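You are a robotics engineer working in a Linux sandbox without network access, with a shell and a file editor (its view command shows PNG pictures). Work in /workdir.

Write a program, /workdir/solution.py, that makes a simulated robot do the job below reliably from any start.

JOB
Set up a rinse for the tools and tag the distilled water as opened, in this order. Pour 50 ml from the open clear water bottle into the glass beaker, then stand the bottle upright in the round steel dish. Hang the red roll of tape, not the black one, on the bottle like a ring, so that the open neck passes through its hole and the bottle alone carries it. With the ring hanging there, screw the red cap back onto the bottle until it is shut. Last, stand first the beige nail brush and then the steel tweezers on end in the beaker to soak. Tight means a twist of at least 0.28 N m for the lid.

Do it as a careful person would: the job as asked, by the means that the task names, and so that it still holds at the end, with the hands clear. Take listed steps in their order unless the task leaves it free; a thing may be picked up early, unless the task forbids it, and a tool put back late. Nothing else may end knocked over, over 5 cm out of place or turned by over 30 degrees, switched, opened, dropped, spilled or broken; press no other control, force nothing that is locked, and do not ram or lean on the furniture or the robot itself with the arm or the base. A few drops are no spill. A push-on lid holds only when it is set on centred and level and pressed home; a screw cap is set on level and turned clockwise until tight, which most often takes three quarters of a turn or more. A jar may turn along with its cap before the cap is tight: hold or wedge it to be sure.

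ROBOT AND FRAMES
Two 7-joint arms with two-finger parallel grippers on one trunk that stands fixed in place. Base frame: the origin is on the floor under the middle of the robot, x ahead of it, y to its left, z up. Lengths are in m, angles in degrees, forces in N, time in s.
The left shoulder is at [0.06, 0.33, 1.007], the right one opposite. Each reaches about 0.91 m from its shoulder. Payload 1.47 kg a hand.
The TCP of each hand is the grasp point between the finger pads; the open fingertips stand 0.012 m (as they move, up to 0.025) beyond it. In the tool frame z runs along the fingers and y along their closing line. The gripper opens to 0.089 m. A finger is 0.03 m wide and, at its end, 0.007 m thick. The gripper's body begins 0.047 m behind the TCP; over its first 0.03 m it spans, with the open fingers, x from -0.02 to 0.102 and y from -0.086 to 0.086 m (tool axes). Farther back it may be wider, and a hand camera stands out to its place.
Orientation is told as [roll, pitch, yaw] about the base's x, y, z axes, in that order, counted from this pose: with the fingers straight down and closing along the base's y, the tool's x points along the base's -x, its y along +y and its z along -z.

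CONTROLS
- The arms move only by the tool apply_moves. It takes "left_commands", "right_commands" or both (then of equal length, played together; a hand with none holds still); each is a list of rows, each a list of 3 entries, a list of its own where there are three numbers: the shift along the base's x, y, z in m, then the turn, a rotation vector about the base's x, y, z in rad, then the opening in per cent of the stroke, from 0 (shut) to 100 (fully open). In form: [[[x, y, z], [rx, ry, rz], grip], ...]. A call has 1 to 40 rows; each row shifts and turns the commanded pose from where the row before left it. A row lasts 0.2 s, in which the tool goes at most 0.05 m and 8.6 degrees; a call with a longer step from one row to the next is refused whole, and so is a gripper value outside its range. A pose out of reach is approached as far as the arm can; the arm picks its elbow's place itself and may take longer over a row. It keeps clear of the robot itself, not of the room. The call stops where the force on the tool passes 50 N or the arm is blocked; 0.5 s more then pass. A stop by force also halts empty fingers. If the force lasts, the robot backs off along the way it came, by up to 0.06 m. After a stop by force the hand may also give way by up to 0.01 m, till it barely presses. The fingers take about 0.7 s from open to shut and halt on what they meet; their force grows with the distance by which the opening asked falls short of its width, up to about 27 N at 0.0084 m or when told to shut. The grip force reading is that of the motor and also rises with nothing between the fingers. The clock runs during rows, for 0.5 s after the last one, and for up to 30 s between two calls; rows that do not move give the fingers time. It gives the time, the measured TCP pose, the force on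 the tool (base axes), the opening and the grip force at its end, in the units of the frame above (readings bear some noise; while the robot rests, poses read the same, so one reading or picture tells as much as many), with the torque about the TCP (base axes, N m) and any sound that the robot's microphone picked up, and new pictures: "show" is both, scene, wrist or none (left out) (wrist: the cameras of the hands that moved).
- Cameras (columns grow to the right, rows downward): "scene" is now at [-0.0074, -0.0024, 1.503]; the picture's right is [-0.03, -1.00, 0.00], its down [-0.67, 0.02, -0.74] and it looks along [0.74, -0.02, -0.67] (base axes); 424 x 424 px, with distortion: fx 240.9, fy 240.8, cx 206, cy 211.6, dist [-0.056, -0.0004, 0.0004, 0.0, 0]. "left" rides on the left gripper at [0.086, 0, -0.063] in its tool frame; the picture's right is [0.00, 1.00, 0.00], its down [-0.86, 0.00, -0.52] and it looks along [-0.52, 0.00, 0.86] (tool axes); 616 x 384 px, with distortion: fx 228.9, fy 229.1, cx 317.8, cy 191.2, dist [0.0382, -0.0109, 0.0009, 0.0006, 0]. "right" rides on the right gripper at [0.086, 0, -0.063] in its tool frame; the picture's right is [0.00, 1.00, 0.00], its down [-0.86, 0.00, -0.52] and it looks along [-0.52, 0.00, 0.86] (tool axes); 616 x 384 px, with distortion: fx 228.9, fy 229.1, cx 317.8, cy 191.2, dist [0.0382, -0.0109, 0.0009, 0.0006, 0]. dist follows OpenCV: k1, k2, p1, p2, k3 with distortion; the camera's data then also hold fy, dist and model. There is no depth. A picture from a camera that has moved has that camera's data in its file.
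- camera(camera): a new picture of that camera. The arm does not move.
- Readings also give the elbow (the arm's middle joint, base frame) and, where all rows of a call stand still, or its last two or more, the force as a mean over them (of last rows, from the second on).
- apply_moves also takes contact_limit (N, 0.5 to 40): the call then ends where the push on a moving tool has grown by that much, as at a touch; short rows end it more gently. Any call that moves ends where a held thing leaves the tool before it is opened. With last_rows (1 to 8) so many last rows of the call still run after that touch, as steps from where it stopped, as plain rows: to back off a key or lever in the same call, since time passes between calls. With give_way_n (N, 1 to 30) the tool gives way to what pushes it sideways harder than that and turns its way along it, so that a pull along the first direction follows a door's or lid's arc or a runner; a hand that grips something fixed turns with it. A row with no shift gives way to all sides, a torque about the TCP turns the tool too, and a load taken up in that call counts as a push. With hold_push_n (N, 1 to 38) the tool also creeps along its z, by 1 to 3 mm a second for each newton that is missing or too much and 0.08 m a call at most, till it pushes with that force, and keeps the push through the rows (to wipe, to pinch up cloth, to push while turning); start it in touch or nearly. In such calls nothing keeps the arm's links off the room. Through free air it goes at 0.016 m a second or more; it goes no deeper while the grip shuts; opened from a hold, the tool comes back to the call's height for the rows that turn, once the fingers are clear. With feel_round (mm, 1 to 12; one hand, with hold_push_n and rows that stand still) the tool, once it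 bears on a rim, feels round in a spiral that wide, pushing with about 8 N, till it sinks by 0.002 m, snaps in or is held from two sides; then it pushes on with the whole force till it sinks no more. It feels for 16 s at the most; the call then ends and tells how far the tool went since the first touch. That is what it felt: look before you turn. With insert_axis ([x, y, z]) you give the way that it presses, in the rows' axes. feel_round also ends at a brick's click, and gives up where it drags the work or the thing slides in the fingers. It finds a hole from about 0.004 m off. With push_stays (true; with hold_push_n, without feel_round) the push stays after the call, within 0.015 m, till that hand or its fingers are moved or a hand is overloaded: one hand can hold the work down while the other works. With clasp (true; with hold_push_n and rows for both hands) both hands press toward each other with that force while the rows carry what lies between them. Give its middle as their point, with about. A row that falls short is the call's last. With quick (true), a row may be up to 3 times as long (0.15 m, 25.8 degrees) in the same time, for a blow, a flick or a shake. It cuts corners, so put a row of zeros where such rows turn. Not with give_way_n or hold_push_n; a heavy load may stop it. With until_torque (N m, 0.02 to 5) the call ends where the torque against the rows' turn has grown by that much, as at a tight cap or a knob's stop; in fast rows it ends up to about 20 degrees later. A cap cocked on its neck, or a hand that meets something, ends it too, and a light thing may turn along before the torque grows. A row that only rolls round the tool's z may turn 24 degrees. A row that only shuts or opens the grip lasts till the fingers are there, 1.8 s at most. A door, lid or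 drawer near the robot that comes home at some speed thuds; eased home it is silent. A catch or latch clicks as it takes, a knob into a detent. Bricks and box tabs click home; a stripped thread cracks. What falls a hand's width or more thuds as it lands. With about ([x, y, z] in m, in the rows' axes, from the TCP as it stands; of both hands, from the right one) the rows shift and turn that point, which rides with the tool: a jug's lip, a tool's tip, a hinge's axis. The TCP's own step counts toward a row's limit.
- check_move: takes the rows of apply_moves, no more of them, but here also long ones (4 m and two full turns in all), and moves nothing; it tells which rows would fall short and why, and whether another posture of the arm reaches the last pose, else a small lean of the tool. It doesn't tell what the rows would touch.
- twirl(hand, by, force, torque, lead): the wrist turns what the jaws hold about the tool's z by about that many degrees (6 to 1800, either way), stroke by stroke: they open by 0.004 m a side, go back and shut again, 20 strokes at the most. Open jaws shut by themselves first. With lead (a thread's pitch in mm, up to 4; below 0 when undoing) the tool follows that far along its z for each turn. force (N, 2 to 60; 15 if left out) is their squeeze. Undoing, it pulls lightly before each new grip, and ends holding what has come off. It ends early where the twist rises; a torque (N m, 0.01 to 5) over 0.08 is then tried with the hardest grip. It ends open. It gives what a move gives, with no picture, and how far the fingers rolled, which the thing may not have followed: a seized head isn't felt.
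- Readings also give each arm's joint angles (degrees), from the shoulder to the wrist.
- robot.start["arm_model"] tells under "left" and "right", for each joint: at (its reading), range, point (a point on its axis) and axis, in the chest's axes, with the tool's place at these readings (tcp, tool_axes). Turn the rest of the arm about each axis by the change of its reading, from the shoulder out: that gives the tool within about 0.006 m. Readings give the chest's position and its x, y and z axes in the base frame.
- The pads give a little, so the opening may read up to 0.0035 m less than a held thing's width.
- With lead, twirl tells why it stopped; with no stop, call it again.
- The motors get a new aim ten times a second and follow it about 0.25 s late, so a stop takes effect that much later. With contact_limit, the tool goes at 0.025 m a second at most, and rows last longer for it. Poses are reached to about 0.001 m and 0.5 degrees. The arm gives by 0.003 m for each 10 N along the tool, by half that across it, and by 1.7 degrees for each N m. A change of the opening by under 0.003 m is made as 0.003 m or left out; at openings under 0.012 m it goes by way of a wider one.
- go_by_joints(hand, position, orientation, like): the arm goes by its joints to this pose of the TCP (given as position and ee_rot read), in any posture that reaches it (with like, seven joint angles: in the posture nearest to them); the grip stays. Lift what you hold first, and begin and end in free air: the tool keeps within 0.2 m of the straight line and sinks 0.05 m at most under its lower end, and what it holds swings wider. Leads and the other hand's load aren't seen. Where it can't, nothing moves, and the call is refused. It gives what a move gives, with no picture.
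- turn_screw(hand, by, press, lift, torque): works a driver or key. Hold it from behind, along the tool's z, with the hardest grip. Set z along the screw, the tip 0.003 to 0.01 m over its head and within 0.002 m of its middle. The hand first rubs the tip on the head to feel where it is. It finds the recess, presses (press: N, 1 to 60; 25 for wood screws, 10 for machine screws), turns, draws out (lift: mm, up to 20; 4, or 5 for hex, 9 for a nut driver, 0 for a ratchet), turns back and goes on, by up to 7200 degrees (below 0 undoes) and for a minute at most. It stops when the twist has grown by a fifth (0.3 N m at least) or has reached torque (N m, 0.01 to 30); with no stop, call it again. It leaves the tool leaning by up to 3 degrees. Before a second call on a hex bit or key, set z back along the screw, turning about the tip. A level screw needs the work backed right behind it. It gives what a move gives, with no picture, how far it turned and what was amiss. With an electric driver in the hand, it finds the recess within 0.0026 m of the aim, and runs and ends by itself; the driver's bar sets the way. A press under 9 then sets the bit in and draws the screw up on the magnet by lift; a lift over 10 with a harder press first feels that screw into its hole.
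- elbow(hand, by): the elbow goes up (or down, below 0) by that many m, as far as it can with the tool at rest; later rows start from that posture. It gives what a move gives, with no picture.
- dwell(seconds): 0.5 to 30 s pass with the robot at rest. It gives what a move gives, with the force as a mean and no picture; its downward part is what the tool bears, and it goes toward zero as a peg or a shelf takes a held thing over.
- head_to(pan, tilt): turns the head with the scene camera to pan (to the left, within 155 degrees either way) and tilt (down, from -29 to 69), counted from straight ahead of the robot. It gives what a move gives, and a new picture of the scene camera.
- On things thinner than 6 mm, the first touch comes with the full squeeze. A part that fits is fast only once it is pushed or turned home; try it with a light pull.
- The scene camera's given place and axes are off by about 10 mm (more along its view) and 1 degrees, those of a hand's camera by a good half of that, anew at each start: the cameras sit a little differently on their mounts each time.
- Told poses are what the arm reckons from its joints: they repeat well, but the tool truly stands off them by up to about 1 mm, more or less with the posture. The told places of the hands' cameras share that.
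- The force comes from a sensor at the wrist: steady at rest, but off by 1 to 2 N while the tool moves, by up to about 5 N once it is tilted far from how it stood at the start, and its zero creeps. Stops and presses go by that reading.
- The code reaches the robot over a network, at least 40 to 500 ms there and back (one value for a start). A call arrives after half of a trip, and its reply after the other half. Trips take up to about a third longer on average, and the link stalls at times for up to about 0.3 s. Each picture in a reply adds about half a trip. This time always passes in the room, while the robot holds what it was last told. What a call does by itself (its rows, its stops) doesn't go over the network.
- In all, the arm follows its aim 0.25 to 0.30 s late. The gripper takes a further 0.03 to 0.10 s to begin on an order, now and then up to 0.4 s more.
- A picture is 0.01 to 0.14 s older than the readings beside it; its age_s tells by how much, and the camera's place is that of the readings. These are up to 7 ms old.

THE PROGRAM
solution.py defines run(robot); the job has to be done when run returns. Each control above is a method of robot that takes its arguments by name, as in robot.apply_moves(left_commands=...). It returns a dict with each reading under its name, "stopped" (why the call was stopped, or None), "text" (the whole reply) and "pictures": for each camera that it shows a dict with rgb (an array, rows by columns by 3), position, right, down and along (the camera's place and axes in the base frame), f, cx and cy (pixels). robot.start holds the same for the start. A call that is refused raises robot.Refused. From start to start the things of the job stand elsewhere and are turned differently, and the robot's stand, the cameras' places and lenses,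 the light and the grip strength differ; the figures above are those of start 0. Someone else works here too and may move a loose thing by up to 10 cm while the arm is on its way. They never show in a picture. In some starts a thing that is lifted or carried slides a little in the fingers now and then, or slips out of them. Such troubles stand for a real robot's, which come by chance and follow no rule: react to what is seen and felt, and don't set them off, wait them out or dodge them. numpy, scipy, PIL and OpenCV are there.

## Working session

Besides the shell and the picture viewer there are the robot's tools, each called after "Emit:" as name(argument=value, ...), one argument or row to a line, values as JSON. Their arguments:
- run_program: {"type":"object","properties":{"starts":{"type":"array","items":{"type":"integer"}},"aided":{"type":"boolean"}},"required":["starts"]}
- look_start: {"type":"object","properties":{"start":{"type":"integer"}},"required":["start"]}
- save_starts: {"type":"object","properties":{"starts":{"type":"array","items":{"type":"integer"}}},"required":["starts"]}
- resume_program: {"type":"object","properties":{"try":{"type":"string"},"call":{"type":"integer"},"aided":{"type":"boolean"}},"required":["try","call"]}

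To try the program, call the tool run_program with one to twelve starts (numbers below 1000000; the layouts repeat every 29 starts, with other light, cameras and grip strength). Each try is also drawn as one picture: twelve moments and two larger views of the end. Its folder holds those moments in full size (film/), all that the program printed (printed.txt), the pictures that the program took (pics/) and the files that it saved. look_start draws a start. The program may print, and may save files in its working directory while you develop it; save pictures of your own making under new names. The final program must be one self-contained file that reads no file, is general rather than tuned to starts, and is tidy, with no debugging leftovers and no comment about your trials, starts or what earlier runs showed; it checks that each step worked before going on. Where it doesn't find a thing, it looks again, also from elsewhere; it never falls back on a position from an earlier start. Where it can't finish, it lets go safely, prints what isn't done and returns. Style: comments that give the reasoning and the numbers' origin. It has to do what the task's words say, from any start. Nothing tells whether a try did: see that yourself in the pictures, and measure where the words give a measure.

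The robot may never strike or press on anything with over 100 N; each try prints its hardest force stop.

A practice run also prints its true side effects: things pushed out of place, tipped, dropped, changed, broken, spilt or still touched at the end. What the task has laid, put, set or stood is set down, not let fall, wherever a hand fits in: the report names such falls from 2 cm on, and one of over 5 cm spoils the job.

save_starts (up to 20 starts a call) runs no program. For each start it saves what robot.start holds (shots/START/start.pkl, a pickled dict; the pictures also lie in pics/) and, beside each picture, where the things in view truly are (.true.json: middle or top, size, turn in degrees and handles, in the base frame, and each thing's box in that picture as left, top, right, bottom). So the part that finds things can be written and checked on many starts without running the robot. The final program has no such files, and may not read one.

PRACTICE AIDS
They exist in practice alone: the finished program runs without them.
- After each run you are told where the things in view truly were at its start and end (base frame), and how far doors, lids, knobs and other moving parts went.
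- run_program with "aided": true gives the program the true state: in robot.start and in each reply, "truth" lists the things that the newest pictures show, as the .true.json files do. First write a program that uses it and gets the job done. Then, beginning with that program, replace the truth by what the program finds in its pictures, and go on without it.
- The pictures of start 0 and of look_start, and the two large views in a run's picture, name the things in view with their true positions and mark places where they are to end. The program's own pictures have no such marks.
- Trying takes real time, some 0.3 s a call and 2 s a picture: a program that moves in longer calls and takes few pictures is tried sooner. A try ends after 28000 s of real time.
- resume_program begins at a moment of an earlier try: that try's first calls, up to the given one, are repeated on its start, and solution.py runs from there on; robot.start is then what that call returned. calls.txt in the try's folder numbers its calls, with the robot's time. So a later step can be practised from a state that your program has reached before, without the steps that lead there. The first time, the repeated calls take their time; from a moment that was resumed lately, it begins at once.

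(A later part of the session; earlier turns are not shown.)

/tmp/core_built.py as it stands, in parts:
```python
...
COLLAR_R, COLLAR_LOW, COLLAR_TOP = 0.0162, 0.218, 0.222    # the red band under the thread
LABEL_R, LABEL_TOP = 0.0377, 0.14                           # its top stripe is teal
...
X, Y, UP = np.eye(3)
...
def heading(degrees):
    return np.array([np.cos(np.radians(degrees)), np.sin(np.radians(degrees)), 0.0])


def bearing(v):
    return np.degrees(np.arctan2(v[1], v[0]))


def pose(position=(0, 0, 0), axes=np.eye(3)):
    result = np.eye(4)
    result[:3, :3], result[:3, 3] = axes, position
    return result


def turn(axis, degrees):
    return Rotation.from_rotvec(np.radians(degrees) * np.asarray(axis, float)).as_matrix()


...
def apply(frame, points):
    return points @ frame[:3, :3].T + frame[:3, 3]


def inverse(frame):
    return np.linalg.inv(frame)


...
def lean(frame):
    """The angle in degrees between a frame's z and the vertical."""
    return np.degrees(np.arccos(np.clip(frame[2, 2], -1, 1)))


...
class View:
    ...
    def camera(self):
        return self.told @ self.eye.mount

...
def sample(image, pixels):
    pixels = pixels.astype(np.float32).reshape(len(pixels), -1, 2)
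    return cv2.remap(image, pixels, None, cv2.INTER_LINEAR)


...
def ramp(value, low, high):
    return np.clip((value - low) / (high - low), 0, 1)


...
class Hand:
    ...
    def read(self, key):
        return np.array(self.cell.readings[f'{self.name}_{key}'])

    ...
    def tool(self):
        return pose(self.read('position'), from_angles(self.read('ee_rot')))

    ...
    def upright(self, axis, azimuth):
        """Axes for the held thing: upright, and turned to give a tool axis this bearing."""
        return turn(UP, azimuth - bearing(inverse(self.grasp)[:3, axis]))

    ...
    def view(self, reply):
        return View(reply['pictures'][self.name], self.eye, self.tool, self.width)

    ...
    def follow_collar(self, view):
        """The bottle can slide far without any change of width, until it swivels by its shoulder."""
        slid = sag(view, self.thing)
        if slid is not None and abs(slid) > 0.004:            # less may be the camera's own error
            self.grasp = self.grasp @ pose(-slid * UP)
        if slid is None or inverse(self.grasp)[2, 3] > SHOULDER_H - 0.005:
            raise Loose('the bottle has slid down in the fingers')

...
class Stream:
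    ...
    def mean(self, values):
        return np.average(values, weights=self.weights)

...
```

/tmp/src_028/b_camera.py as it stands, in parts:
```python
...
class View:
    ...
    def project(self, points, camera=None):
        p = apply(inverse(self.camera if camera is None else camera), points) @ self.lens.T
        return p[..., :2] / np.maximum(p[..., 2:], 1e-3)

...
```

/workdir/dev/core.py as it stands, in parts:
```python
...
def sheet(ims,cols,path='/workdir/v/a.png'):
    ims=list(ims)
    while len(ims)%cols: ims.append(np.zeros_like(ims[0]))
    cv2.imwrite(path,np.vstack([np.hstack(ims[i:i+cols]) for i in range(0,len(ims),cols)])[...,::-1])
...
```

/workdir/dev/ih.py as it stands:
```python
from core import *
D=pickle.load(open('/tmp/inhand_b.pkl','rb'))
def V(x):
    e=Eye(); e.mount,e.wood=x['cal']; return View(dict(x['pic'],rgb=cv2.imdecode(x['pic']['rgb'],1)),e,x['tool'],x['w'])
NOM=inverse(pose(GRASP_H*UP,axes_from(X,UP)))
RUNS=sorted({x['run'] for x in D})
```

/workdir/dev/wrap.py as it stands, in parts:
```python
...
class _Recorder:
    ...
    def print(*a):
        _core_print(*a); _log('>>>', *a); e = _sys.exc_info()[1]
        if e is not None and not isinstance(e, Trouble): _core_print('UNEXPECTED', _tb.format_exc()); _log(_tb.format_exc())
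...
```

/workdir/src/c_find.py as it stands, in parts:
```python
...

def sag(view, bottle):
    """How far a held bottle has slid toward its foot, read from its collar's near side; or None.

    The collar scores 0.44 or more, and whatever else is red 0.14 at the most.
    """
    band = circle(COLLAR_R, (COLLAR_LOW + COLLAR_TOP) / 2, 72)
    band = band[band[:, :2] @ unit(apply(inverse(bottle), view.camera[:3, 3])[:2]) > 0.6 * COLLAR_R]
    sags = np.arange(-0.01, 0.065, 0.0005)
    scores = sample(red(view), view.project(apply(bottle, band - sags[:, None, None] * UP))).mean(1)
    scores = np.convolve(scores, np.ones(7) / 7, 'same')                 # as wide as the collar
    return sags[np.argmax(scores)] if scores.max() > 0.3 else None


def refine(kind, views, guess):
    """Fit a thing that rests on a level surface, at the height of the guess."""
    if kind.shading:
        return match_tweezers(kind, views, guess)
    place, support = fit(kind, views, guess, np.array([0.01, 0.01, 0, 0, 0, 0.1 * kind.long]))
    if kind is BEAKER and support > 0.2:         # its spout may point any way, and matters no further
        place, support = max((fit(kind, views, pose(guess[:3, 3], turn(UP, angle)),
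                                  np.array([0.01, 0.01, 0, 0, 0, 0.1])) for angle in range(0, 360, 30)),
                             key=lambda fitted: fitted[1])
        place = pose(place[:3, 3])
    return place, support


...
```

```bash
cd /workdir/dev; export OMP_NUM_THREADS=1 OPENBLAS_NUM_THREADS=1; grep -n "def red_level" -B1 -A5 ../src/b_camera.py; cat > t132.py <<'E'
from ih import *
out=[]
for run,ks in (('030_start334',(0,1,3)),('030_start336',(0,3,9)),('030_start336',(10,14,15)),('030_start325',(0,2,3)),('030_start339',(0,1,3)),('029_start324',(0,9,13))):
    L=[x for x in D if x['run']==run]
    for k in ks:
        v=V(L[k]); c=v.project(apply(v.tool@NOM,np.array([0,0,COLLAR_LOW]))).astype(int); y=max(c[1]-35,0)
        cr=lambda im: im[y:y+100,c[0]-125:c[0]+125]
        g=lambda im: np.repeat((np.clip(im,0,1)*255).astype(np.uint8)[...,None],3,2)
        im=np.vstack([cr(v.rgb),g(cr(ramp(v.redness,-0.1,0.5)))]); im=cv2.resize(im,None,fx=1.2,fy=1.2); cv2.putText(im,f'{run[9:]} {k}',(2,12),0,.45,(255,255,0)); out.append(im)
sheet(out,6)
E
python3 t132.py
```

```text
87-    @cached_property
88:    def red_level(self):
89-        """Unlike the ratio above this is linear, so a blurred edge stays in its place."""
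90-        return self.colour[..., 0] - self.colour[..., 1]
91-
92-    @cached_property
93-    def warm_level(self):
```

View /workdir/v/a.png

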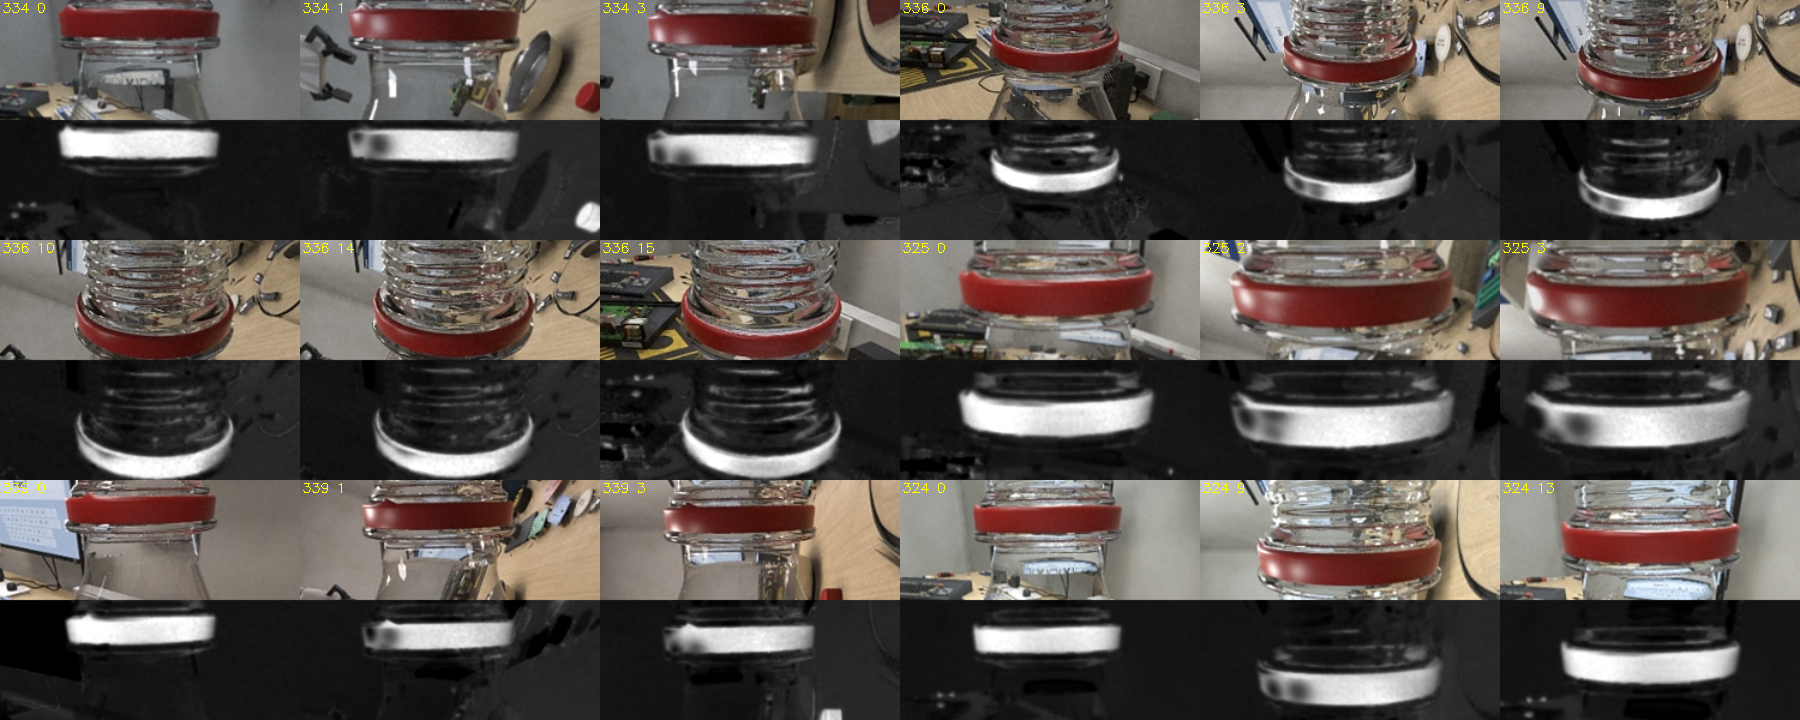

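```bash
cd /workdir/dev; export OMP_NUM_THREADS=1 OPENBLAS_NUM_THREADS=1; cat > t131.py <<'E'
from ih import *
def arc(radius,height,angles):
    return np.array([radius*heading(a)+height*UP for a in angles])
R0=0.0166
def bottle_in_hand(view,upright):
    near=np.linspace(125,235,8); sides=[105,255]
    mid=(COLLAR_LOW+COLLAR_TOP)/2
    def marks(d): return np.vstack([arc(R0,COLLAR_LOW-d,near)]+[arc(R0+d,h,sides) for h in (mid-0.001,mid,mid+.001)])
    shifts=np.array(list(product(np.arange(-26,15,1.0),np.arange(-4,4.1,0.5),np.arange(-60,11,0.5))))/1000
    im=cv2.GaussianBlur(ramp(view.redness,0.04,0.14),(0,0),2)
    def S(p):
        px=view.project(apply(upright,p+shifts[:,None]))
        return np.concatenate([sample(im,q).mean(1) for q in np.array_split(px,4)])
    sc=S(marks(-0.0007))-S(marks(0.0007)); k=np.argmax(sc); shift=shifts[k]
    collar=shift+mid*UP
    pitches=np.arange(-25,25.1,0.25)
    poses=[upright@pose(collar,turn(Y,p))@pose(-mid*UP) for p in pitches]
    far=np.linspace(-70,70,29); teal=-view.red_level
    a,b=(sample(teal,view.project(np.array([apply(p,arc(LABEL_R,LABEL_TOP+d,far)) for p in poses]))) for d in (-0.0015,0.0015))
    e=ramp(a-b,0.0,0.04).mean(1)
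    j=np.argmax(e)
    return shift,sc[k],pitches[j],e[j],e[abs(pitches-pitches[j])>3].max(),poses[j]
if __name__=='__main__':
  res={}
  for run in [r for r in RUNS if r[:3] in('021','025','029','030')][int(sys.argv[1])::2]:
    S=[bottle_in_hand(v,v.tool@NOM) for x in D if x['run']==run for v in [V(x)]]
    res[run]=S
    print(run[:3]+run[9:],' '.join(f'{1000*s[0][2]:.0f},{1000*s[0][0]:.0f},{s[2]:.0f}' for s in S),f'| {min(s[1] for s in S):.2f} {min(s[3] for s in S):.2f} {max(s[4] for s in S):.2f}',flush=True)
  pickle.dump(res,open(f'/tmp/t131_{sys.argv[1]}.pkl','wb'))
E
time (python3 t131.py 0 > /tmp/o0 & python3 t131.py 1 > /tmp/o1; wait); sort /tmp/o0 /tmp/o1
```

```text
021258 0,5,2 -0,9,4 -0,2,-15 -0,2,-15 -4,-4,0 -4,-4,0 | 0.71 0.32 0.38
021259 0,4,1 -3,9,-12 -3,3,-23 -2,4,-22 -4,-2,-1 -5,-2,-1 | 0.70 0.20 0.34
021260 -3,-2,-0 -5,-2,0 -6,2,-20 -6,3,25 -4,-8,0 -4,-8,0 | 0.77 0.19 0.38
021261 -0,5,2 -3,10,3 -4,12,-1 -4,11,-0 -2,3,1 -1,2,0 | 0.58 0.24 0.34
025300 -1,4,2 -2,4,2 -2,4,1 -4,10,-23 -2,2,-0 -4,8,-25 -2,2,0 -4,8,-25 -3,3,0 -4,8,-25 -3,3,0 -4,7,-24 -2,3,0 -1,0,-0 -1,1,-0 | 0.61 0.17 0.32
025301 -2,6,0 -3,3,1 -4,3,0 -4,7,20 -4,3,-1 -7,1,17 -6,-1,-0 -8,2,17 -6,-1,-0 -8,1,18 -6,-2,-1 -7,1,18 -6,-1,-0 -4,-4,0 -4,-4,1 | 0.71 0.17 0.32
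025302 0,3,0 -0,8,4 -1,8,3 -1,6,16 -0,8,3 -1,6,20 -1,8,3 -1,6,20 -1,8,3 -1,6,20 -1,8,2 -1,6,22 -0,8,3 0,3,0 0,3,1 | 0.81 0.20 0.52
025303 -0,4,2 -2,3,2 -2,3,2 -2,8,24 -2,3,2 -2,7,-12 -2,4,2 -2,7,-19 -2,4,1 -2,7,25 -2,3,2 0,4,2 0,4,2 | 0.79 0.20 0.36
029260 -38,1,-10 1,6,2 -0,1,0 -1,2,0 -2,6,-17 -1,2,-0 -2,7,-17 -1,2,0 -2,7,-17 -1,1,0 -2,4,-18 -1,-1,-0 -2,4,-18 -1,-1,-0 0,-1,-0 0,-1,0 | 0.58 0.24 0.49
029323 -0,4,0 -0,1,0 -3,-2,-1 -4,-2,9 -3,-2,-1 -4,-2,18 -2,-2,-1 -4,-2,24 -4,-2,-1 -4,-2,14 -2,-2,-1 -4,-2,9 -3,-3,-1 -3,-7,0 -2,-8,0 | 0.74 0.22 0.44
029324 -2,4,1 -3,4,0 -3,4,0 -4,4,-24 -2,3,-0 -8,0,-1 -6,0,-1 -7,0,19 -7,-7,-3 -8,-11,24 -8,-11,-4 -8,-11,21 -8,-10,-3 -4,-10,0 -4,-9,0 | 0.74 0.17 0.35
029325 -26,-9,-8 -31,-11,-9 -30,-11,-8 -30,-11,-6 -31,-11,-8 -30,-11,-6 -31,-11,-5 -32,-11,-7 -30,-11,-8 -31,-11,-6 -31,-11,-5 -31,-11,-7 -30,-11,-9 -31,-11,-7 -31,-11,-10 -31,-11,-14 -31,-11,-6 -31,-11,-6 -31,-11,-8 -30,-11,-7 -31,-11,-5 -31,-11,-7 -31,-11,-6 -30,-25,-14 -38,-10,-10 -30,-25,-14 -39,-10,-10 -29,-26,-14 -34,-15,-10 -34,-26,-15 -34,-15,-10 -31,-26,-14 -30,-26,-13 -34,-15,-8 -52,2,-15 -60,9,-15 -34,-26,-19 | 0.14 0.35 0.53
029326 2,3,1 2,2,1 2,2,1 1,8,-16 2,2,1 0,8,-16 2,1,1 1,8,-17 2,2,1 2,8,-16 2,2,1 0,6,-17 2,0,-0 0,-1,-0 1,0,0 | 0.76 0.21 0.30
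029327 2,3,0 2,1,0 0,6,3 0,2,18 2,1,1 0,2,18 1,1,0 1,2,-24 0,6,3 0,2,-24 0,6,3 1,3,2 2,2,2 | 0.67 0.16 0.29
029328 0,3,1 -2,3,-0 -1,3,0 -2,7,18 -1,2,-2 -2,7,21 -1,9,4 -2,7,22 -2,9,4 -2,8,24 -2,9,4 -2,7,-4 -1,9,3 0,4,2 0,5,2 | 0.80 0.21 0.44
029329 2,1,2 0,5,3 1,5,2 0,5,-22 0,6,2 0,5,-22 2,4,2 0,4,-22 0,5,2 0,5,24 0,6,3 0,5,21 0,5,2 2,2,2 2,2,2 | 0.77 0.16 0.33
029330 2,3,0 2,3,1 3,3,1 2,6,14 2,3,1 2,7,20 2,3,1 2,6,-24 2,4,2 2,7,2 2,3,1 1,7,-24 2,3,1 2,2,1 2,3,2 | 0.77 0.14 0.50
029331 -1,7,2 -3,6,2 -2,5,2 -4,9,-12 -3,6,-0 -4,9,-11 -2,5,2 -4,7,-1 -3,6,2 -4,8,23 -2,6,2 -4,9,0 -2,6,2 -2,7,2 -1,8,2 | 0.63 0.15 0.59
029332 0,3,2 0,1,2 0,1,2 -0,6,24 0,2,2 -0,6,24 0,1,1 -0,7,-20 0,1,2 0,2,2 1,1,1 | 0.75 0.15 0.38
029333 -1,5,2 -1,4,2 -2,4,2 -2,4,-16 -2,5,2 -2,5,-16 -1,4,2 -2,4,-16 -1,5,2 -2,5,-16 -1,5,2 -2,5,-20 -1,5,2 -0,7,3 -0,7,3 | 0.73 0.25 0.36
030325 -2,-2,0 -2,-4,0 -3,-5,0 -2,-5,8 -3,-5,1 -3,-5,8 -2,-5,0 -2,-6,7 -3,-4,1 -3,-5,8 -2,-5,0 -2,-9,-0 -2,-8,0 | 0.77 0.21 0.45
030334 2,3,2 1,0,-1 1,-1,0 0,-1,-17 1,0,-0 0,-1,-15 1,0,-0 0,-1,-16 1,-1,-0 0,-1,-16 0,0,0 1,1,2 -3,-2,2 | 0.77 0.22 0.39
030335 0,3,2 1,1,1 0,10,5 0,6,24 0,9,4 0,7,24 0,9,4 0,6,24 1,9,4 0,6,24 0,9,4 0,2,1 1,2,2 | 0.71 0.19 0.36
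030336 -2,3,-2 -2,-1,-2 -3,-1,-1 -4,0,-17 -3,0,-0 -4,0,-17 -2,-1,-0 -4,0,20 -2,-1,-1 -4,-6,17 -5,-12,-4 -4,-12,-25 -4,-14,-5 -4,-13,-22 -4,-13,-4 -4,-14,-6 -2,-15,-5 | 0.65 0.24 0.47
030337 -0,4,1 0,4,1 -0,3,1 -2,8,10 -0,4,1 -1,7,16 0,3,0 -2,8,4 0,3,0 0,4,2 0,5,1 | 0.74 0.23 0.34
030338 -2,4,2 -2,8,3 -2,9,4 -2,9,-24 -2,8,3 -2,8,-25 -2,7,3 -2,8,11 -2,8,3 -2,8,12 -2,8,4 -2,8,18 -2,8,4 -2,4,2 -1,4,2 | 0.71 0.21 0.43
030339 0,5,2 -0,10,3 -0,9,2 -1,5,22 -0,9,3 -1,9,1 -1,10,3 -1,5,0 -1,10,3 -0,4,19 -1,10,4 -1,5,24 -0,9,2 -0,4,19 -0,9,3 0,6,2 1,7,3 | 0.68 0.16 0.45
030340 0,5,2 -0,9,4 0,9,4 0,8,20 0,9,4 -0,8,21 0,9,4 -0,8,20 -0,9,4 -0,7,18 -0,9,4 -0,7,18 0,3,1 -0,8,18 -0,9,3 1,5,2 1,5,2 | 0.76 0.19 0.30
030341 0,0,1 0,1,2 0,1,2 0,-1,-4 0,1,2 0,-1,-4 0,1,2 0,-2,-4 0,1,2 0,-1,-4 0,1,2 0,-2,0 0,-3,-0 | 0.77 0.19 0.28
030342 2,1,0 2,1,2 2,1,2 1,1,-5 2,1,1 2,1,-5 2,1,2 2,1,-4 2,1,2 2,1,-5 2,1,2 2,2,2 2,2,2 | 0.77 0.25 0.32
030343 2,1,2 2,9,6 2,8,5 2,1,-18 -2,-4,2 -2,-4,3 -2,-10,-24 2,2,2 4,11,7 2,-1,1 4,7,6 2,1,2 3,8,6 2,8,5 2,0,-18 -2,-2,0 -2,-8,-23 -2,-3,2 -2,-4,2 -2,-9,0 2,1,1 2,4,3 2,9,6 2,1,-18 3,9,6 2,2,12 2,9,6 2,1,1 2,1,1 | 0.67 0.15 0.40
030344 -4,7,1 -0,5,0 -2,6,0 -2,5,0 -4,12,-21 -3,6,0 -4,12,-21 -3,6,1 -4,12,-21 -3,6,0 -4,11,-21 -4,7,0 -4,12,-20 -3,7,0 -4,11,-21 -3,6,0 -2,6,1 -2,7,2 | 0.79 0.26 0.33
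real	1m19.120s
user	2m13.981s
sys	0m17.689s
```

```bash
cd /workdir/dev; export OMP_NUM_THREADS=1 OPENBLAS_NUM_THREADS=1; cat > t131.py <<'E'
from ih import *
def arc(radius,height,angles):
    return np.array([radius*heading(a)+height*UP for a in angles])
def bottle_in_hand(view,upright):
    near=np.linspace(125,235,8)
    mid=(COLLAR_LOW+COLLAR_TOP)/2
    shifts=np.stack(np.meshgrid(np.arange(-24,13,1.0),np.arange(-3,3.1,0.5),np.arange(-60,10,0.5),indexing='ij'),-1).reshape(-1,140,1,3)/1000
    im=cv2.GaussianBlur(ramp(view.redness,0.04,0.14),(0,0),1.5)
    def S(p): return sample(im,view.project(apply(upright,p+shifts))).reshape(-1,len(p))
    def amount(d):
        return 0.5*S(arc(COLLAR_R,COLLAR_LOW-d,near)).mean(1)+sum(0.25*S(np.vstack([arc(COLLAR_R+d,h,[a]) for h in np.linspace(COLLAR_LOW,COLLAR_TOP,5)])).max(1) for a in (105,255))
    sc=amount(-0.0007)-amount(0.0007); k=np.argmax(sc); shift=shifts.reshape(-1,3)[k]
    collar=shift+mid*UP
    pitches=np.arange(-15,15.1,0.25)
    poses=[upright@pose(collar,turn(Y,p))@pose(-mid*UP) for p in pitches]
    far=np.linspace(-70,70,29); teal=-view.red_level
    a,b=(sample(teal,view.project(np.array([apply(p,arc(LABEL_R,LABEL_TOP+d,far)) for p in poses]))) for d in (-0.001,0.001))
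    e=ramp(a-b,0.0,0.05).mean(1)
    j=np.argmax(e)
    return shift,sc[k],pitches[j],e[j],e[abs(pitches-pitches[j])>2.5].max(),poses[j],lean(upright)
if __name__=='__main__':
  res={}
  for run in [r for r in RUNS if r[:3] in('020','021','025','029','030')][int(sys.argv[1])::2]:
    S=[bottle_in_hand(v,v.tool@NOM) for x in D if x['run']==run for v in [V(x)]]
    res[run]=S; U=[s for s in S if s[-1]<20]
    print(run[:3]+run[9:],' '.join(f'{1000*s[0][2]:.0f},{1000*s[0][0]:.0f}'+(f',[{s[2]:.0f}]' if s[-1]<20 else '') for s in S[:19]),f'| {min(s[1] for s in S):.2f} |',' '.join(f'{s[3]:.2f}/{s[4]:.2f}' for s in U[:3]),flush=True)
  pickle.dump(res,open(f'/tmp/t131_{sys.argv[1]}.pkl','wb'))
E
time (python3 t131.py 0 > /tmp/o0 & python3 t131.py 1 > /tmp/o1; wait); sort /tmp/o0 /tmp/o1; grep -i "bottle\|dish" runs/030_start336/report.txt ../runs/030_start336/*.txt 2>/dev/null | grep -v log.txt | head -5
```

```text
020248 2,-1,[-0] 2,0 2,-1 2,-1 2,-1,[0] 2,-1,[0] | 0.87 | 0.78/0.31 0.79/0.19 0.75/0.15
020249 -0,3,[1] -2,3 -2,4 -2,4 -1,4,[1] -1,4,[1] | 0.86 | 0.64/0.40 0.83/0.18 0.78/0.17
020250 2,-1,[0] 0,1 0,1 0,1 1,0,[0] 2,-1,[0] | 0.77 | 0.76/0.28 0.82/0.19 0.80/0.18
020251 -2,10,[3] 1,-11 -3,10 -3,9 -2,7,[2] -0,7,[2] | 0.59 | 0.73/0.48 0.76/0.22 0.77/0.30
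020252 -1,2,[0] -2,2 -3,4 -2,4 -2,5,[1] -2,4,[1] | 0.72 | 0.84/0.14 0.73/0.13 0.86/0.15
020253 -1,3,[1] -2,3 -3,4 -3,4 -1,4,[1] -1,4,[1] | 0.86 | 0.78/0.18 0.96/0.20 0.95/0.27
020254 3,1,[1] 4,1 3,2 4,1 3,1,[1] 3,1,[1] | 0.78 | 0.85/0.29 0.86/0.15 0.83/0.18
020257 -2,2,[0] -0,4,[-0] -2,5 -2,4 -2,4 -0,6,[2] -0,6,[2] | 0.75 | 0.88/0.32 0.80/0.38 0.85/0.17
021258 0,3,[1] 0,1 0,0 -0,0 -4,-5,[0] -4,-5,[0] | 0.83 | 0.77/0.37 0.89/0.15 0.81/0.23
021259 0,3,[0] -2,4 -2,1 -2,2 -4,-3,[-1] -4,-4,[-2] | 0.81 | 0.74/0.26 0.87/0.13 0.80/0.12
021260 -3,-3,[-1] -5,-1 -6,0 -6,0 -3,-9,[-0] -4,-9,[-0] | 0.72 | 0.60/0.25 0.89/0.24 0.88/0.12
021261 0,3,[0] 0,-3 -4,12 -4,11 -1,1,[0] -0,0,[-0] | 0.54 | 0.84/0.24 0.78/0.15 0.82/0.17
025300 0,0,[0] -2,2 -2,2 -2,1 -2,0 -2,-1 -2,0 -2,-1 -2,0 -2,-1 -2,1 -2,-1 -2,1 -0,-2,[-1] 0,-3,[-2] | 0.73 | 0.81/0.23 0.77/0.13 0.76/0.12
025301 -2,3,[0] -2,1 -3,1 -4,2 -3,1 -6,-3 -6,-3 -6,-2 -5,-3 -6,-3 -6,-3 -6,-3 -6,-3 -4,-6,[0] -4,-6,[0] | 0.79 | 0.77/0.27 0.80/0.17 0.76/0.17
025302 0,1,[-0] 0,6 -0,5 -1,5 0,5 -0,5 -0,6 -1,6 -0,6 -1,6 -0,5 -1,6 0,5 0,2,[0] 0,2,[0] | 0.74 | 0.65/0.45 0.85/0.17 0.82/0.16
025303 -0,2,[0] -2,1 -2,2 -2,4 -2,1 -2,3 -2,1 -2,3 -2,2 -2,3 -2,2 0,2,[0] 0,2,[0] | 0.87 | 0.95/0.22 0.87/0.24 0.87/0.18
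029260 -36,-2,[-10] 1,5,[1] -1,4 -1,1 -2,4 -1,2 -1,0 -1,4 -0,-10 -2,4 -0,-10 -0,-2 -0,-13 -1,-2 0,-2,[-1] 0,-2,[-1] | 0.51 | 0.46/0.33 0.85/0.21 0.91/0.16
029323 0,2,[0] -0,0 -2,-5 -4,0 -2,-6 -4,-1 -2,-4 -4,-1 -2,-4 -6,3 -2,-5 -4,0 -2,-4 -2,-8,[0] -2,-9,[-0] | 0.60 | 0.70/0.38 0.87/0.21 0.88/0.23
029324 -1,1,[0] -3,3 -3,3 -4,2 -2,2 -7,-2 -6,-1 -7,-2 -6,-9 -8,-13 -7,-13 -8,-13 -7,-12 -4,-11,[-0] -4,-11,[-0] | 0.86 | 0.92/0.29 0.85/0.15 0.85/0.14
029325 -25,-10,[-7] -30,-12 -30,-12 -30,-12 -30,-12 -30,-12 -29,-13 -30,-13 -30,-12 -28,-13 -30,-12 -30,-12 -30,-12 -29,-13 -30,-12 -29,-13 -30,-12 -30,-12 -30,-12 | 0.21 | 0.47/0.38
029326 2,1,[0] 2,1 2,1 2,1 2,1 1,2 2,0 2,1 2,1 2,2 2,0 1,0 2,-1 0,-2,[-1] 1,-2,[-1] | 0.81 | 0.99/0.17 0.94/0.17 0.93/0.11
029327 2,0,[-1] 2,0 2,0 0,0 2,0 1,0 1,0 1,0 2,0 1,0 2,0 2,1,[1] 2,1,[1] | 0.80 | 0.86/0.13 0.93/0.22 0.86/0.22
029328 0,2,[0] -2,2 -1,2 -2,3 -1,1 -2,3 -1,2 -2,3 -2,2 -2,3 -2,2 -2,3 -1,2 0,3,[0] 0,3,[-0] | 0.86 | 0.75/0.38 0.87/0.22 0.89/0.15
029329 2,0,[-0] 0,0 1,1 0,0 1,0 0,0 2,0 0,0 0,0 0,0 1,0 0,1 0,0 2,0,[0] 2,0,[0] | 0.77 | 0.76/0.29 0.88/0.16 0.86/0.13
029330 2,1,[0] 3,1 3,2 3,1 3,1 2,2 3,1 3,1 3,2 2,2 3,1 2,2 3,2 2,1,[0] 2,2,[1] | 0.82 | 0.64/0.44 0.89/0.12 0.85/0.12
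029331 -0,4,[0] -3,5 -2,4 -4,6 -2,4 -3,4 -2,4 -4,6 -2,4 -3,5 -2,4 -4,5 -2,4 -1,4,[1] -0,5,[0] | 0.78 | 0.67/0.53 0.78/0.15 0.78/0.16
029332 0,1,[0] 1,-1 0,-1 0,0 1,-1 0,1 0,0 0,1 0,-1 1,0,[0] 1,0,[0] | 0.80 | 0.94/0.27 0.76/0.19 0.76/0.16
029333 -0,3,[1] -1,3 -2,3 -2,3 -1,3 -2,3 -1,3 -2,3 -1,3 -2,3 -0,2 -2,3 -1,3 -0,6,[2] 0,4,[2] | 0.84 | 0.92/0.23 0.84/0.21 0.92/0.18
030325 -2,-3,[-0] -1,-10 -2,-10 -2,-9 -2,-10 -2,-10 -1,-10 -2,-10 -2,-10 -2,-10 -2,-10 -2,-10,[-1] -2,-10,[-1] | 0.83 | 0.81/0.37 0.80/0.15 0.81/0.14
030334 2,1,[1] 1,1 0,12 2,-22 0,12 2,-22 1,-2 2,-22 1,-2 2,-22 0,2 1,-1,[0] -2,-4,[0] | 0.70 | 0.89/0.17 0.89/0.24 0.92/0.14
030335 0,1,[1] 1,0 2,-4 1,0 2,-4 1,1 2,-2 1,0 2,-3 1,1 2,-3 1,0,[0] 1,1,[1] | 0.82 | 0.73/0.31 0.79/0.16 0.83/0.18
030336 -2,1,[-1] -2,-3 -2,-3 -2,-2 -2,-2 -2,-2 -2,-2 -3,-2 -2,-2 -4,-8 -4,-14 -4,-14 -3,-15 -4,-15 -4,-14 -2,-16,[-6] -2,-16,[-6] | 0.76 | 0.54/0.34 0.74/0.19 0.74/0.16
030337 0,2,[0] 0,2 0,2 -0,3 0,2 0,1 0,2 0,2 0,2 0,3,[1] 1,2,[1] | 0.74 | 0.75/0.23 0.78/0.18 0.74/0.17
030338 -1,2,[1] -1,2 -1,2 -1,1 -0,1 -2,3 -1,2 -2,2 -1,2 -1,2 -1,2 -2,2 -1,2 -2,3,[1] -0,2,[0] | 0.79 | 0.80/0.40 0.91/0.17 0.91/0.18
030339 0,3,[0] 0,2 0,2 -0,2 -0,3 -0,3 -0,3 -0,2 -0,3 -0,3 -0,3 -0,2 0,2 -0,2 0,2 1,4,[2] 1,5,[1] | 0.80 | 0.90/0.21 0.78/0.23 0.76/0.21
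030340 0,3,[1] 0,2 1,2 0,4 0,2 0,4 0,2 0,4 0,2 -0,4 0,2 -0,4 0,2 -0,4 0,2 1,4,[2] 1,4,[2] | 0.83 | 0.81/0.20 0.88/0.21 0.85/0.22
030341 0,-2,[-0] 0,-4 0,-2 0,-4 0,-2 0,-4 0,-1 0,-3 0,-1 0,-4 0,-1 0,-3,[-1] 0,-4,[-1] | 0.86 | 0.97/0.24 0.84/0.20 0.79/0.16
030342 2,0,[0] 2,0 2,0 2,-1 2,0 2,0 2,0 2,0 2,0 2,0 2,0 2,0,[1] 2,1,[1] | 0.85 | 0.85/0.17 0.83/0.16 0.76/0.13
030343 2,0,[1] 2,2 2,2 2,0 -1,-11 -2,-9 -2,-11 2,1,[1] 2,3 2,-2,[0] 3,5 2,0,[1] 2,1 2,2 2,-1 -2,-8 -2,-9 -2,-10 -1,-11 | 0.67 | 0.84/0.36 0.89/0.25 0.94/0.27
030344 -3,5,[0] -0,4,[0] -2,5 -2,4 -3,5 -3,5 -3,5 -2,5 -3,5 -2,4 -3,4 -3,6 -2,4 -2,5 -3,4 -3,5 -2,6,[1] -2,5,[0] | 0.84 | 0.82/0.21 0.86/0.25 0.88/0.20
../runs/030_start336/printed.txt:hang the red tape on the bottle: the red tape had been moved
real	1m23.019s
user	2m22.225s
sys	0m16.507s
```

```bash
cd /workdir/dev; export OMP_NUM_THREADS=1 OPENBLAS_NUM_THREADS=1; cat ed.py; cat > e131.py <<'E'
from ed import *
s=open('/workdir/src/c_find.py').read()
a=s.index('def sag(view, bottle):'); b=s.index('def refine(kind')
s=s[:a]+'''def follow_collar(view, bottle):
    """Slide a held bottle to where its collar shows: a red band, edge-on and close to the camera.

    The band's row gives its height, and its width its distance, each to some 2 mm.
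    """
    bottle = bottle @ pose(axes=turn(UP, bearing(-apply(inverse(bottle), view.camera[:3, 3]))))
    shifts = np.stack(np.meshgrid(np.arange(-18, 18), np.arange(-4, 4, 0.5), np.arange(-60, 10, 0.5)), -1)
    shifts = shifts.reshape(-1, 140, 1, 3) / 1000
    pink = cv2.GaussianBlur(ramp(view.redness, 0.04, 0.14), (0, 0), 1.5)     # highlights pale the red

    def cover(radius, heights, angles):
        points = np.array([radius * heading(a) + h * UP for h in heights for a in angles])
        return sample(pink, view.project(apply(bottle, points + shifts))).reshape(-1, len(points))

    def outline(out):
        edges = cover(COLLAR_R, (COLLAR_LOW - out, COLLAR_TOP + out), range(135, 226, 18)).mean(1)
        ends = [cover(COLLAR_R + out, np.linspace(COLLAR_LOW, COLLAR_TOP, 5), [a]).max(1) for a in (105, 255)]
        return 0.6 * edges + 0.2 * sum(ends)

    scores = outline(-0.0007) - outline(0.0007) - 8 * abs(shifts[..., 0].ravel())
    return bottle @ pose(shifts.reshape(-1, 3)[np.argmax(scores)] * (scores.max() > 0.25))


def follow_label(view, bottle):
    """Swing a held bottle about its collar, along its x, until the far side of its label's top fits."""
    collar = pose(COLLAR_LOW * UP)
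    swung = [bottle @ collar @ pose(axes=turn(Y, a)) @ inverse(collar) for a in np.arange(-12, 12, 0.25)]
    edge = np.array([LABEL_R * heading(a) + LABEL_TOP * UP for a in range(-70, 71, 5)])
    over, under = (sample(view.red_level, view.project(np.array([apply(p, edge + d * UP) for p in swung])))
                   for d in (0.001, -0.001))
    scores = ramp(over - under, 0, 0.05).mean(1)
    return swung[np.argmax(scores)] if scores.max() > 0.45 else bottle


'''+s[b:]
open('/workdir/src/c_find.py','w').write(s)
E
PYTHONPATH=. python3 e131.py; cat > t133.py <<'E'
from ih import *
for run in [r for r in RUNS if r[:3] in('020','021','025','029','030')][int(sys.argv[1])::2]:
    g=NOM.copy(); out=[]; t0=time.time()
    for x in D:
        if x['run']!=run: continue
        v=V(x)
        if x['who'].endswith('lift/look'): g=NOM.copy()
        p=follow_collar(v,v.tool@g); up=lean(p)<20
        if up: p=follow_label(v,p)
        g=inverse(v.tool)@p; g[1,3]=0
        c=apply(g,0.22*UP)-apply(NOM,0.22*UP); pit=np.degrees(np.arctan2(g[2,2],g[0,2]))
        out.append(f'{1000*c[0]:.0f},{1000*c[2]:.0f}'+(f',[{pit:.0f}]' if up else ''))
    print(run[:3]+run[9:],' '.join(out[:30]).replace('-0','0'),f'{(time.time()-t0)/len(out):.1f}s',flush=True)
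E
time (python3 t133.py 0 > /tmp/o0 & python3 t133.py 1 > /tmp/o1; wait); sort /tmp/o0 /tmp/o1
```

```text
def sub(f,a,b):
    f='/workdir/src/'+f; s=open(f).read(); assert s.count(a)==1,(f,a,s.count(a)); open(f,'w').write(s.replace(a,b))
def cut(f,a,b,new):
    f='/workdir/src/'+f; s=open(f).read(); assert s.count(a)==1,(f,a,s.count(a)); i=s.index(a); j=s.index(b,i+1) if b else len(s); open(f,'w').write(s[:i]+new+s[j:])
020248 2,-1,[0] 2,-1 2,-1 2,-1 2,-1,[0] 2,-1,[0] 0.4s
020249 -1,3,[1] -3,3 -3,4 -3,4 -1,5,[1] -1,4,[1] 0.6s
020250 2,-2,[-1] 1,0 1,0 1,1 2,0,[1] 2,-1,[0] 0.4s
020251 0,3,[1] -2,5 -2,4 -2,4 -1,6,[1] -1,7,[1] 0.5s
020252 -1,3,[0] -3,3 -3,3 -3,3 -2,5,[1] -2,4,[1] 0.4s
020253 -1,3,[1] -3,3 -3,3 -3,3 -1,3,[1] -1,3,[1] 0.4s
020254 3,1,[1] 4,0 3,1 3,1 3,1,[1] 3,1,[1] 0.4s
020257 -2,1,[0] 0,3,[-1] -2,5 -2,5 -2,5 0,5,[2] -1,6,[1] 0.4s
021258 1,3,[1] 0,1 0,0 0,0 -3,-6,[0] -3,-5,[0] 0.4s
021259 0,2,[1] -2,3 -3,1 -3,2 -4,-3,[-1] -4,-4,[-1] 0.4s
021260 -3,-4,[0] -4,-4 -5,-1 -5,0 -3,-8,[0] -4,-9,[0] 0.4s
021261 0,3,[1] 0,-1 -3,6 -3,7 -1,1,[0] 0,0,[0] 0.4s
025300 0,1,[1] -2,2 -2,2 -2,1 -2,0 -2,-2 -1,0 -2,-2 -2,0 -2,0 -3,1 -2,-1 -1,-1 0,-3,[-1] 1,-3,[-1] 0.4s
025301 -2,4,[0] -3,1 -3,1 -3,2 -3,1 -6,-3 -6,-3 -6,-3 -5,-3 -6,-3 -6,-3 -6,-3 -6,-2 -4,-5,[0] -4,-5,[0] 0.4s
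025302 0,1,[0] 0,5 0,4 0,2 0,5 0,4 0,4 0,4 0,5 0,4 0,5 0,3 1,1 1,2,[0] 1,1,[0] 0.4s
025303 -1,2,[0] -2,1 -2,1 -2,2 -2,1 -2,3 -1,2 -2,3 -2,2 -2,3 -1,2 0,2,[0] 0,2,[0] 0.4s
029260 -36,-1,[-10] 1,5,[1] -1,0 -1,0 -1,0 -1,0 -1,0 -1,-1 -1,0 -1,0 -2,1 -1,-3 -2,0 -1,-2 0,-2,[-1] 0,-2,[-1] 0.3s
029323 0,2,[0] 0,0 -2,-4 -3,-4 -2,-4 -3,-3 -2,-4 -3,-4 -3,-3 -3,-4 -2,-4 -3,-5 -2,-5 -2,-9,[0] -2,-10,[0] 0.4s
029324 -1,1,[0] -3,2 -3,2 -4,2 -3,2 -7,-2 -7,-2 -7,-1 -7,-8 -8,-12 -7,-13 -8,-13 -7,-12 -4,-11,[-1] -4,-11,[0] 0.4s
029325 -24,-11,[-6] -27,-13 -25,-14 -25,-14 -26,-14 -26,-14 -26,-14 -26,-15 -26,-14 -26,-14 -26,-14 -25,-15 -25,-14 -25,-15 -26,-13 -25,-14 -26,-13 -32,-9 -26,-13 -25,-14 -27,-13 -26,-13 -26,-13 -26,-13 -26,-13 -26,-13 -26,-13 -26,-13 -26,-13 -26,-13 0.4s
029326 2,1,[1] 2,1 2,1 1,1 2,1 1,1 2,0 1,1 2,1 1,1 2,1 1,0 2,-1 1,-2,[-1] 2,-2,[-1] 0.4s
029327 2,0,[-1] 2,0 2,0 1,1 2,0 1,0 2,0 2,0 2,1 1,1 2,1 2,1,[1] 2,1,[1] 0.4s
029328 1,1,[0] -1,1 -1,2 -1,2 -1,1 -1,2 -1,2 -2,3 -2,2 -2,3 -2,2 -1,2 -1,2 0,2,[0] 0,3,[0] 0.4s
029329 2,0,[0] 1,-1 1,1 0,0 1,0 0,0 1,0 0,0 0,0 0,0 1,0 0,0 0,0 2,0,[0] 1,0,[0] 0.3s
029330 2,1,[1] 3,1 3,1 2,1 3,2 2,2 3,1 3,1 3,2 2,2 2,2 3,1 3,2 2,2,[1] 3,2,[0] 0.4s
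029331 -1,4,[1] -3,4 -3,4 -4,5 -3,5 -4,5 -2,3 -4,5 -2,3 -3,5 -3,5 -4,5 -3,5 -1,4,[1] -1,4,[0] 0.4s
029332 0,0,[0] 1,-1 1,0 1,0 1,0 0,0 1,0 0,1 1,-1 1,-1,[0] 1,-1,[0] 0.3s
029333 0,1,[0] -1,3 -2,3 -2,3 -1,3 -2,3 -1,3 -2,3 -1,2 -2,3 -1,2 -2,3 -1,2 0,5,[2] 0,4,[1] 0.5s
030325 -2,-4,[0] -1,-10 -1,-11 -1,-10 -1,-10 -2,-9 -1,-10 -2,-9 -1,-10 -2,-9 -1,-10 -2,-10,[-1] -2,-10,[-1] 0.4s
030334 1,1,[1] 1,-2 1,-3 0,-2 1,-2 0,-3 1,-2 1,1 1,-1 0,-2 1,-2 1,-1,[0] -2,-5,[0] 0.5s
030335 0,1,[1] 1,1 1,-2 1,0 1,-3 1,1 1,-2 1,1 1,-1 1,1 1,-2 1,1,[0] 1,1,[1] 0.4s
030336 -2,1,[-1] -1,-3 -2,-3 -2,-2 -2,-2 -2,-2 -1,-3 -2,-2 -1,-3 -3,-8 -2,-15 -2,-15 -2,-15 -3,-15 -2,-15 -2,-16,[-5] 0,-17,[-5] 0.4s
030337 0,2,[0] 1,2 0,2 0,2 0,2 1,1 0,3 0,2 1,2 1,2,[1] 1,2,[1] 0.4s
030338 -1,2,[1] -1,2 -1,2 -2,2 -1,2 -2,2 -1,2 -2,2 -1,2 -2,2 -1,2 -2,2 -1,1 -2,2,[1] -1,2,[0] 0.4s
030339 1,2,[0] 0,2 0,2 -1,3 -1,3 -1,3 -1,3 -1,3 -1,3 -1,3 -1,3 -1,3 0,2 -1,2 0,2 1,3,[1] 1,4,[1] 0.4s
030340 1,2,[0] 0,2 0,2 0,3 0,2 0,3 0,2 0,3 0,2 -1,3 0,4 -1,4 0,3 -1,4 0,4 1,4,[1] 1,4,[1] 0.4s
030341 0,-2,[0] 0,-3 1,-2 0,-3 1,-2 0,-3 0,-2 0,-3 1,-2 0,-3 1,-1 0,-4,[-1] 0,-4,[-1] 0.4s
030342 2,1,[0] 2,0 2,0 1,0 2,0 2,0 2,0 2,0 2,0 2,0 2,0 2,0,[1] 2,0,[1] 0.3s
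030343 0,0,[0] 0,0 3,2 0,0 -2,-10 -2,-9 -2,-10 1,1,[0] 1,2 2,-2,[0] 0,4 1,0,[0] 1,1 3,13 2,15 -1,-2 -2,-9 -1,-10 -1,-10 -2,-11 0,0,[0] 1,2 1,3 0,0 2,3 0,1 3,13 3,11,[5] 2,15,[5] 0.3s
030344 -3,4,[0] -1,4,[0] -3,4 -3,5 -3,5 -3,5 -3,4 -3,5 -4,9 -3,5 -3,4 -3,5 -3,4 -3,6 -3,5 -3,5 -1,5,[1] -1,4,[0] 0.4s
real	1m46.342s
user	3m3.472s
sys	0m14.661s
```

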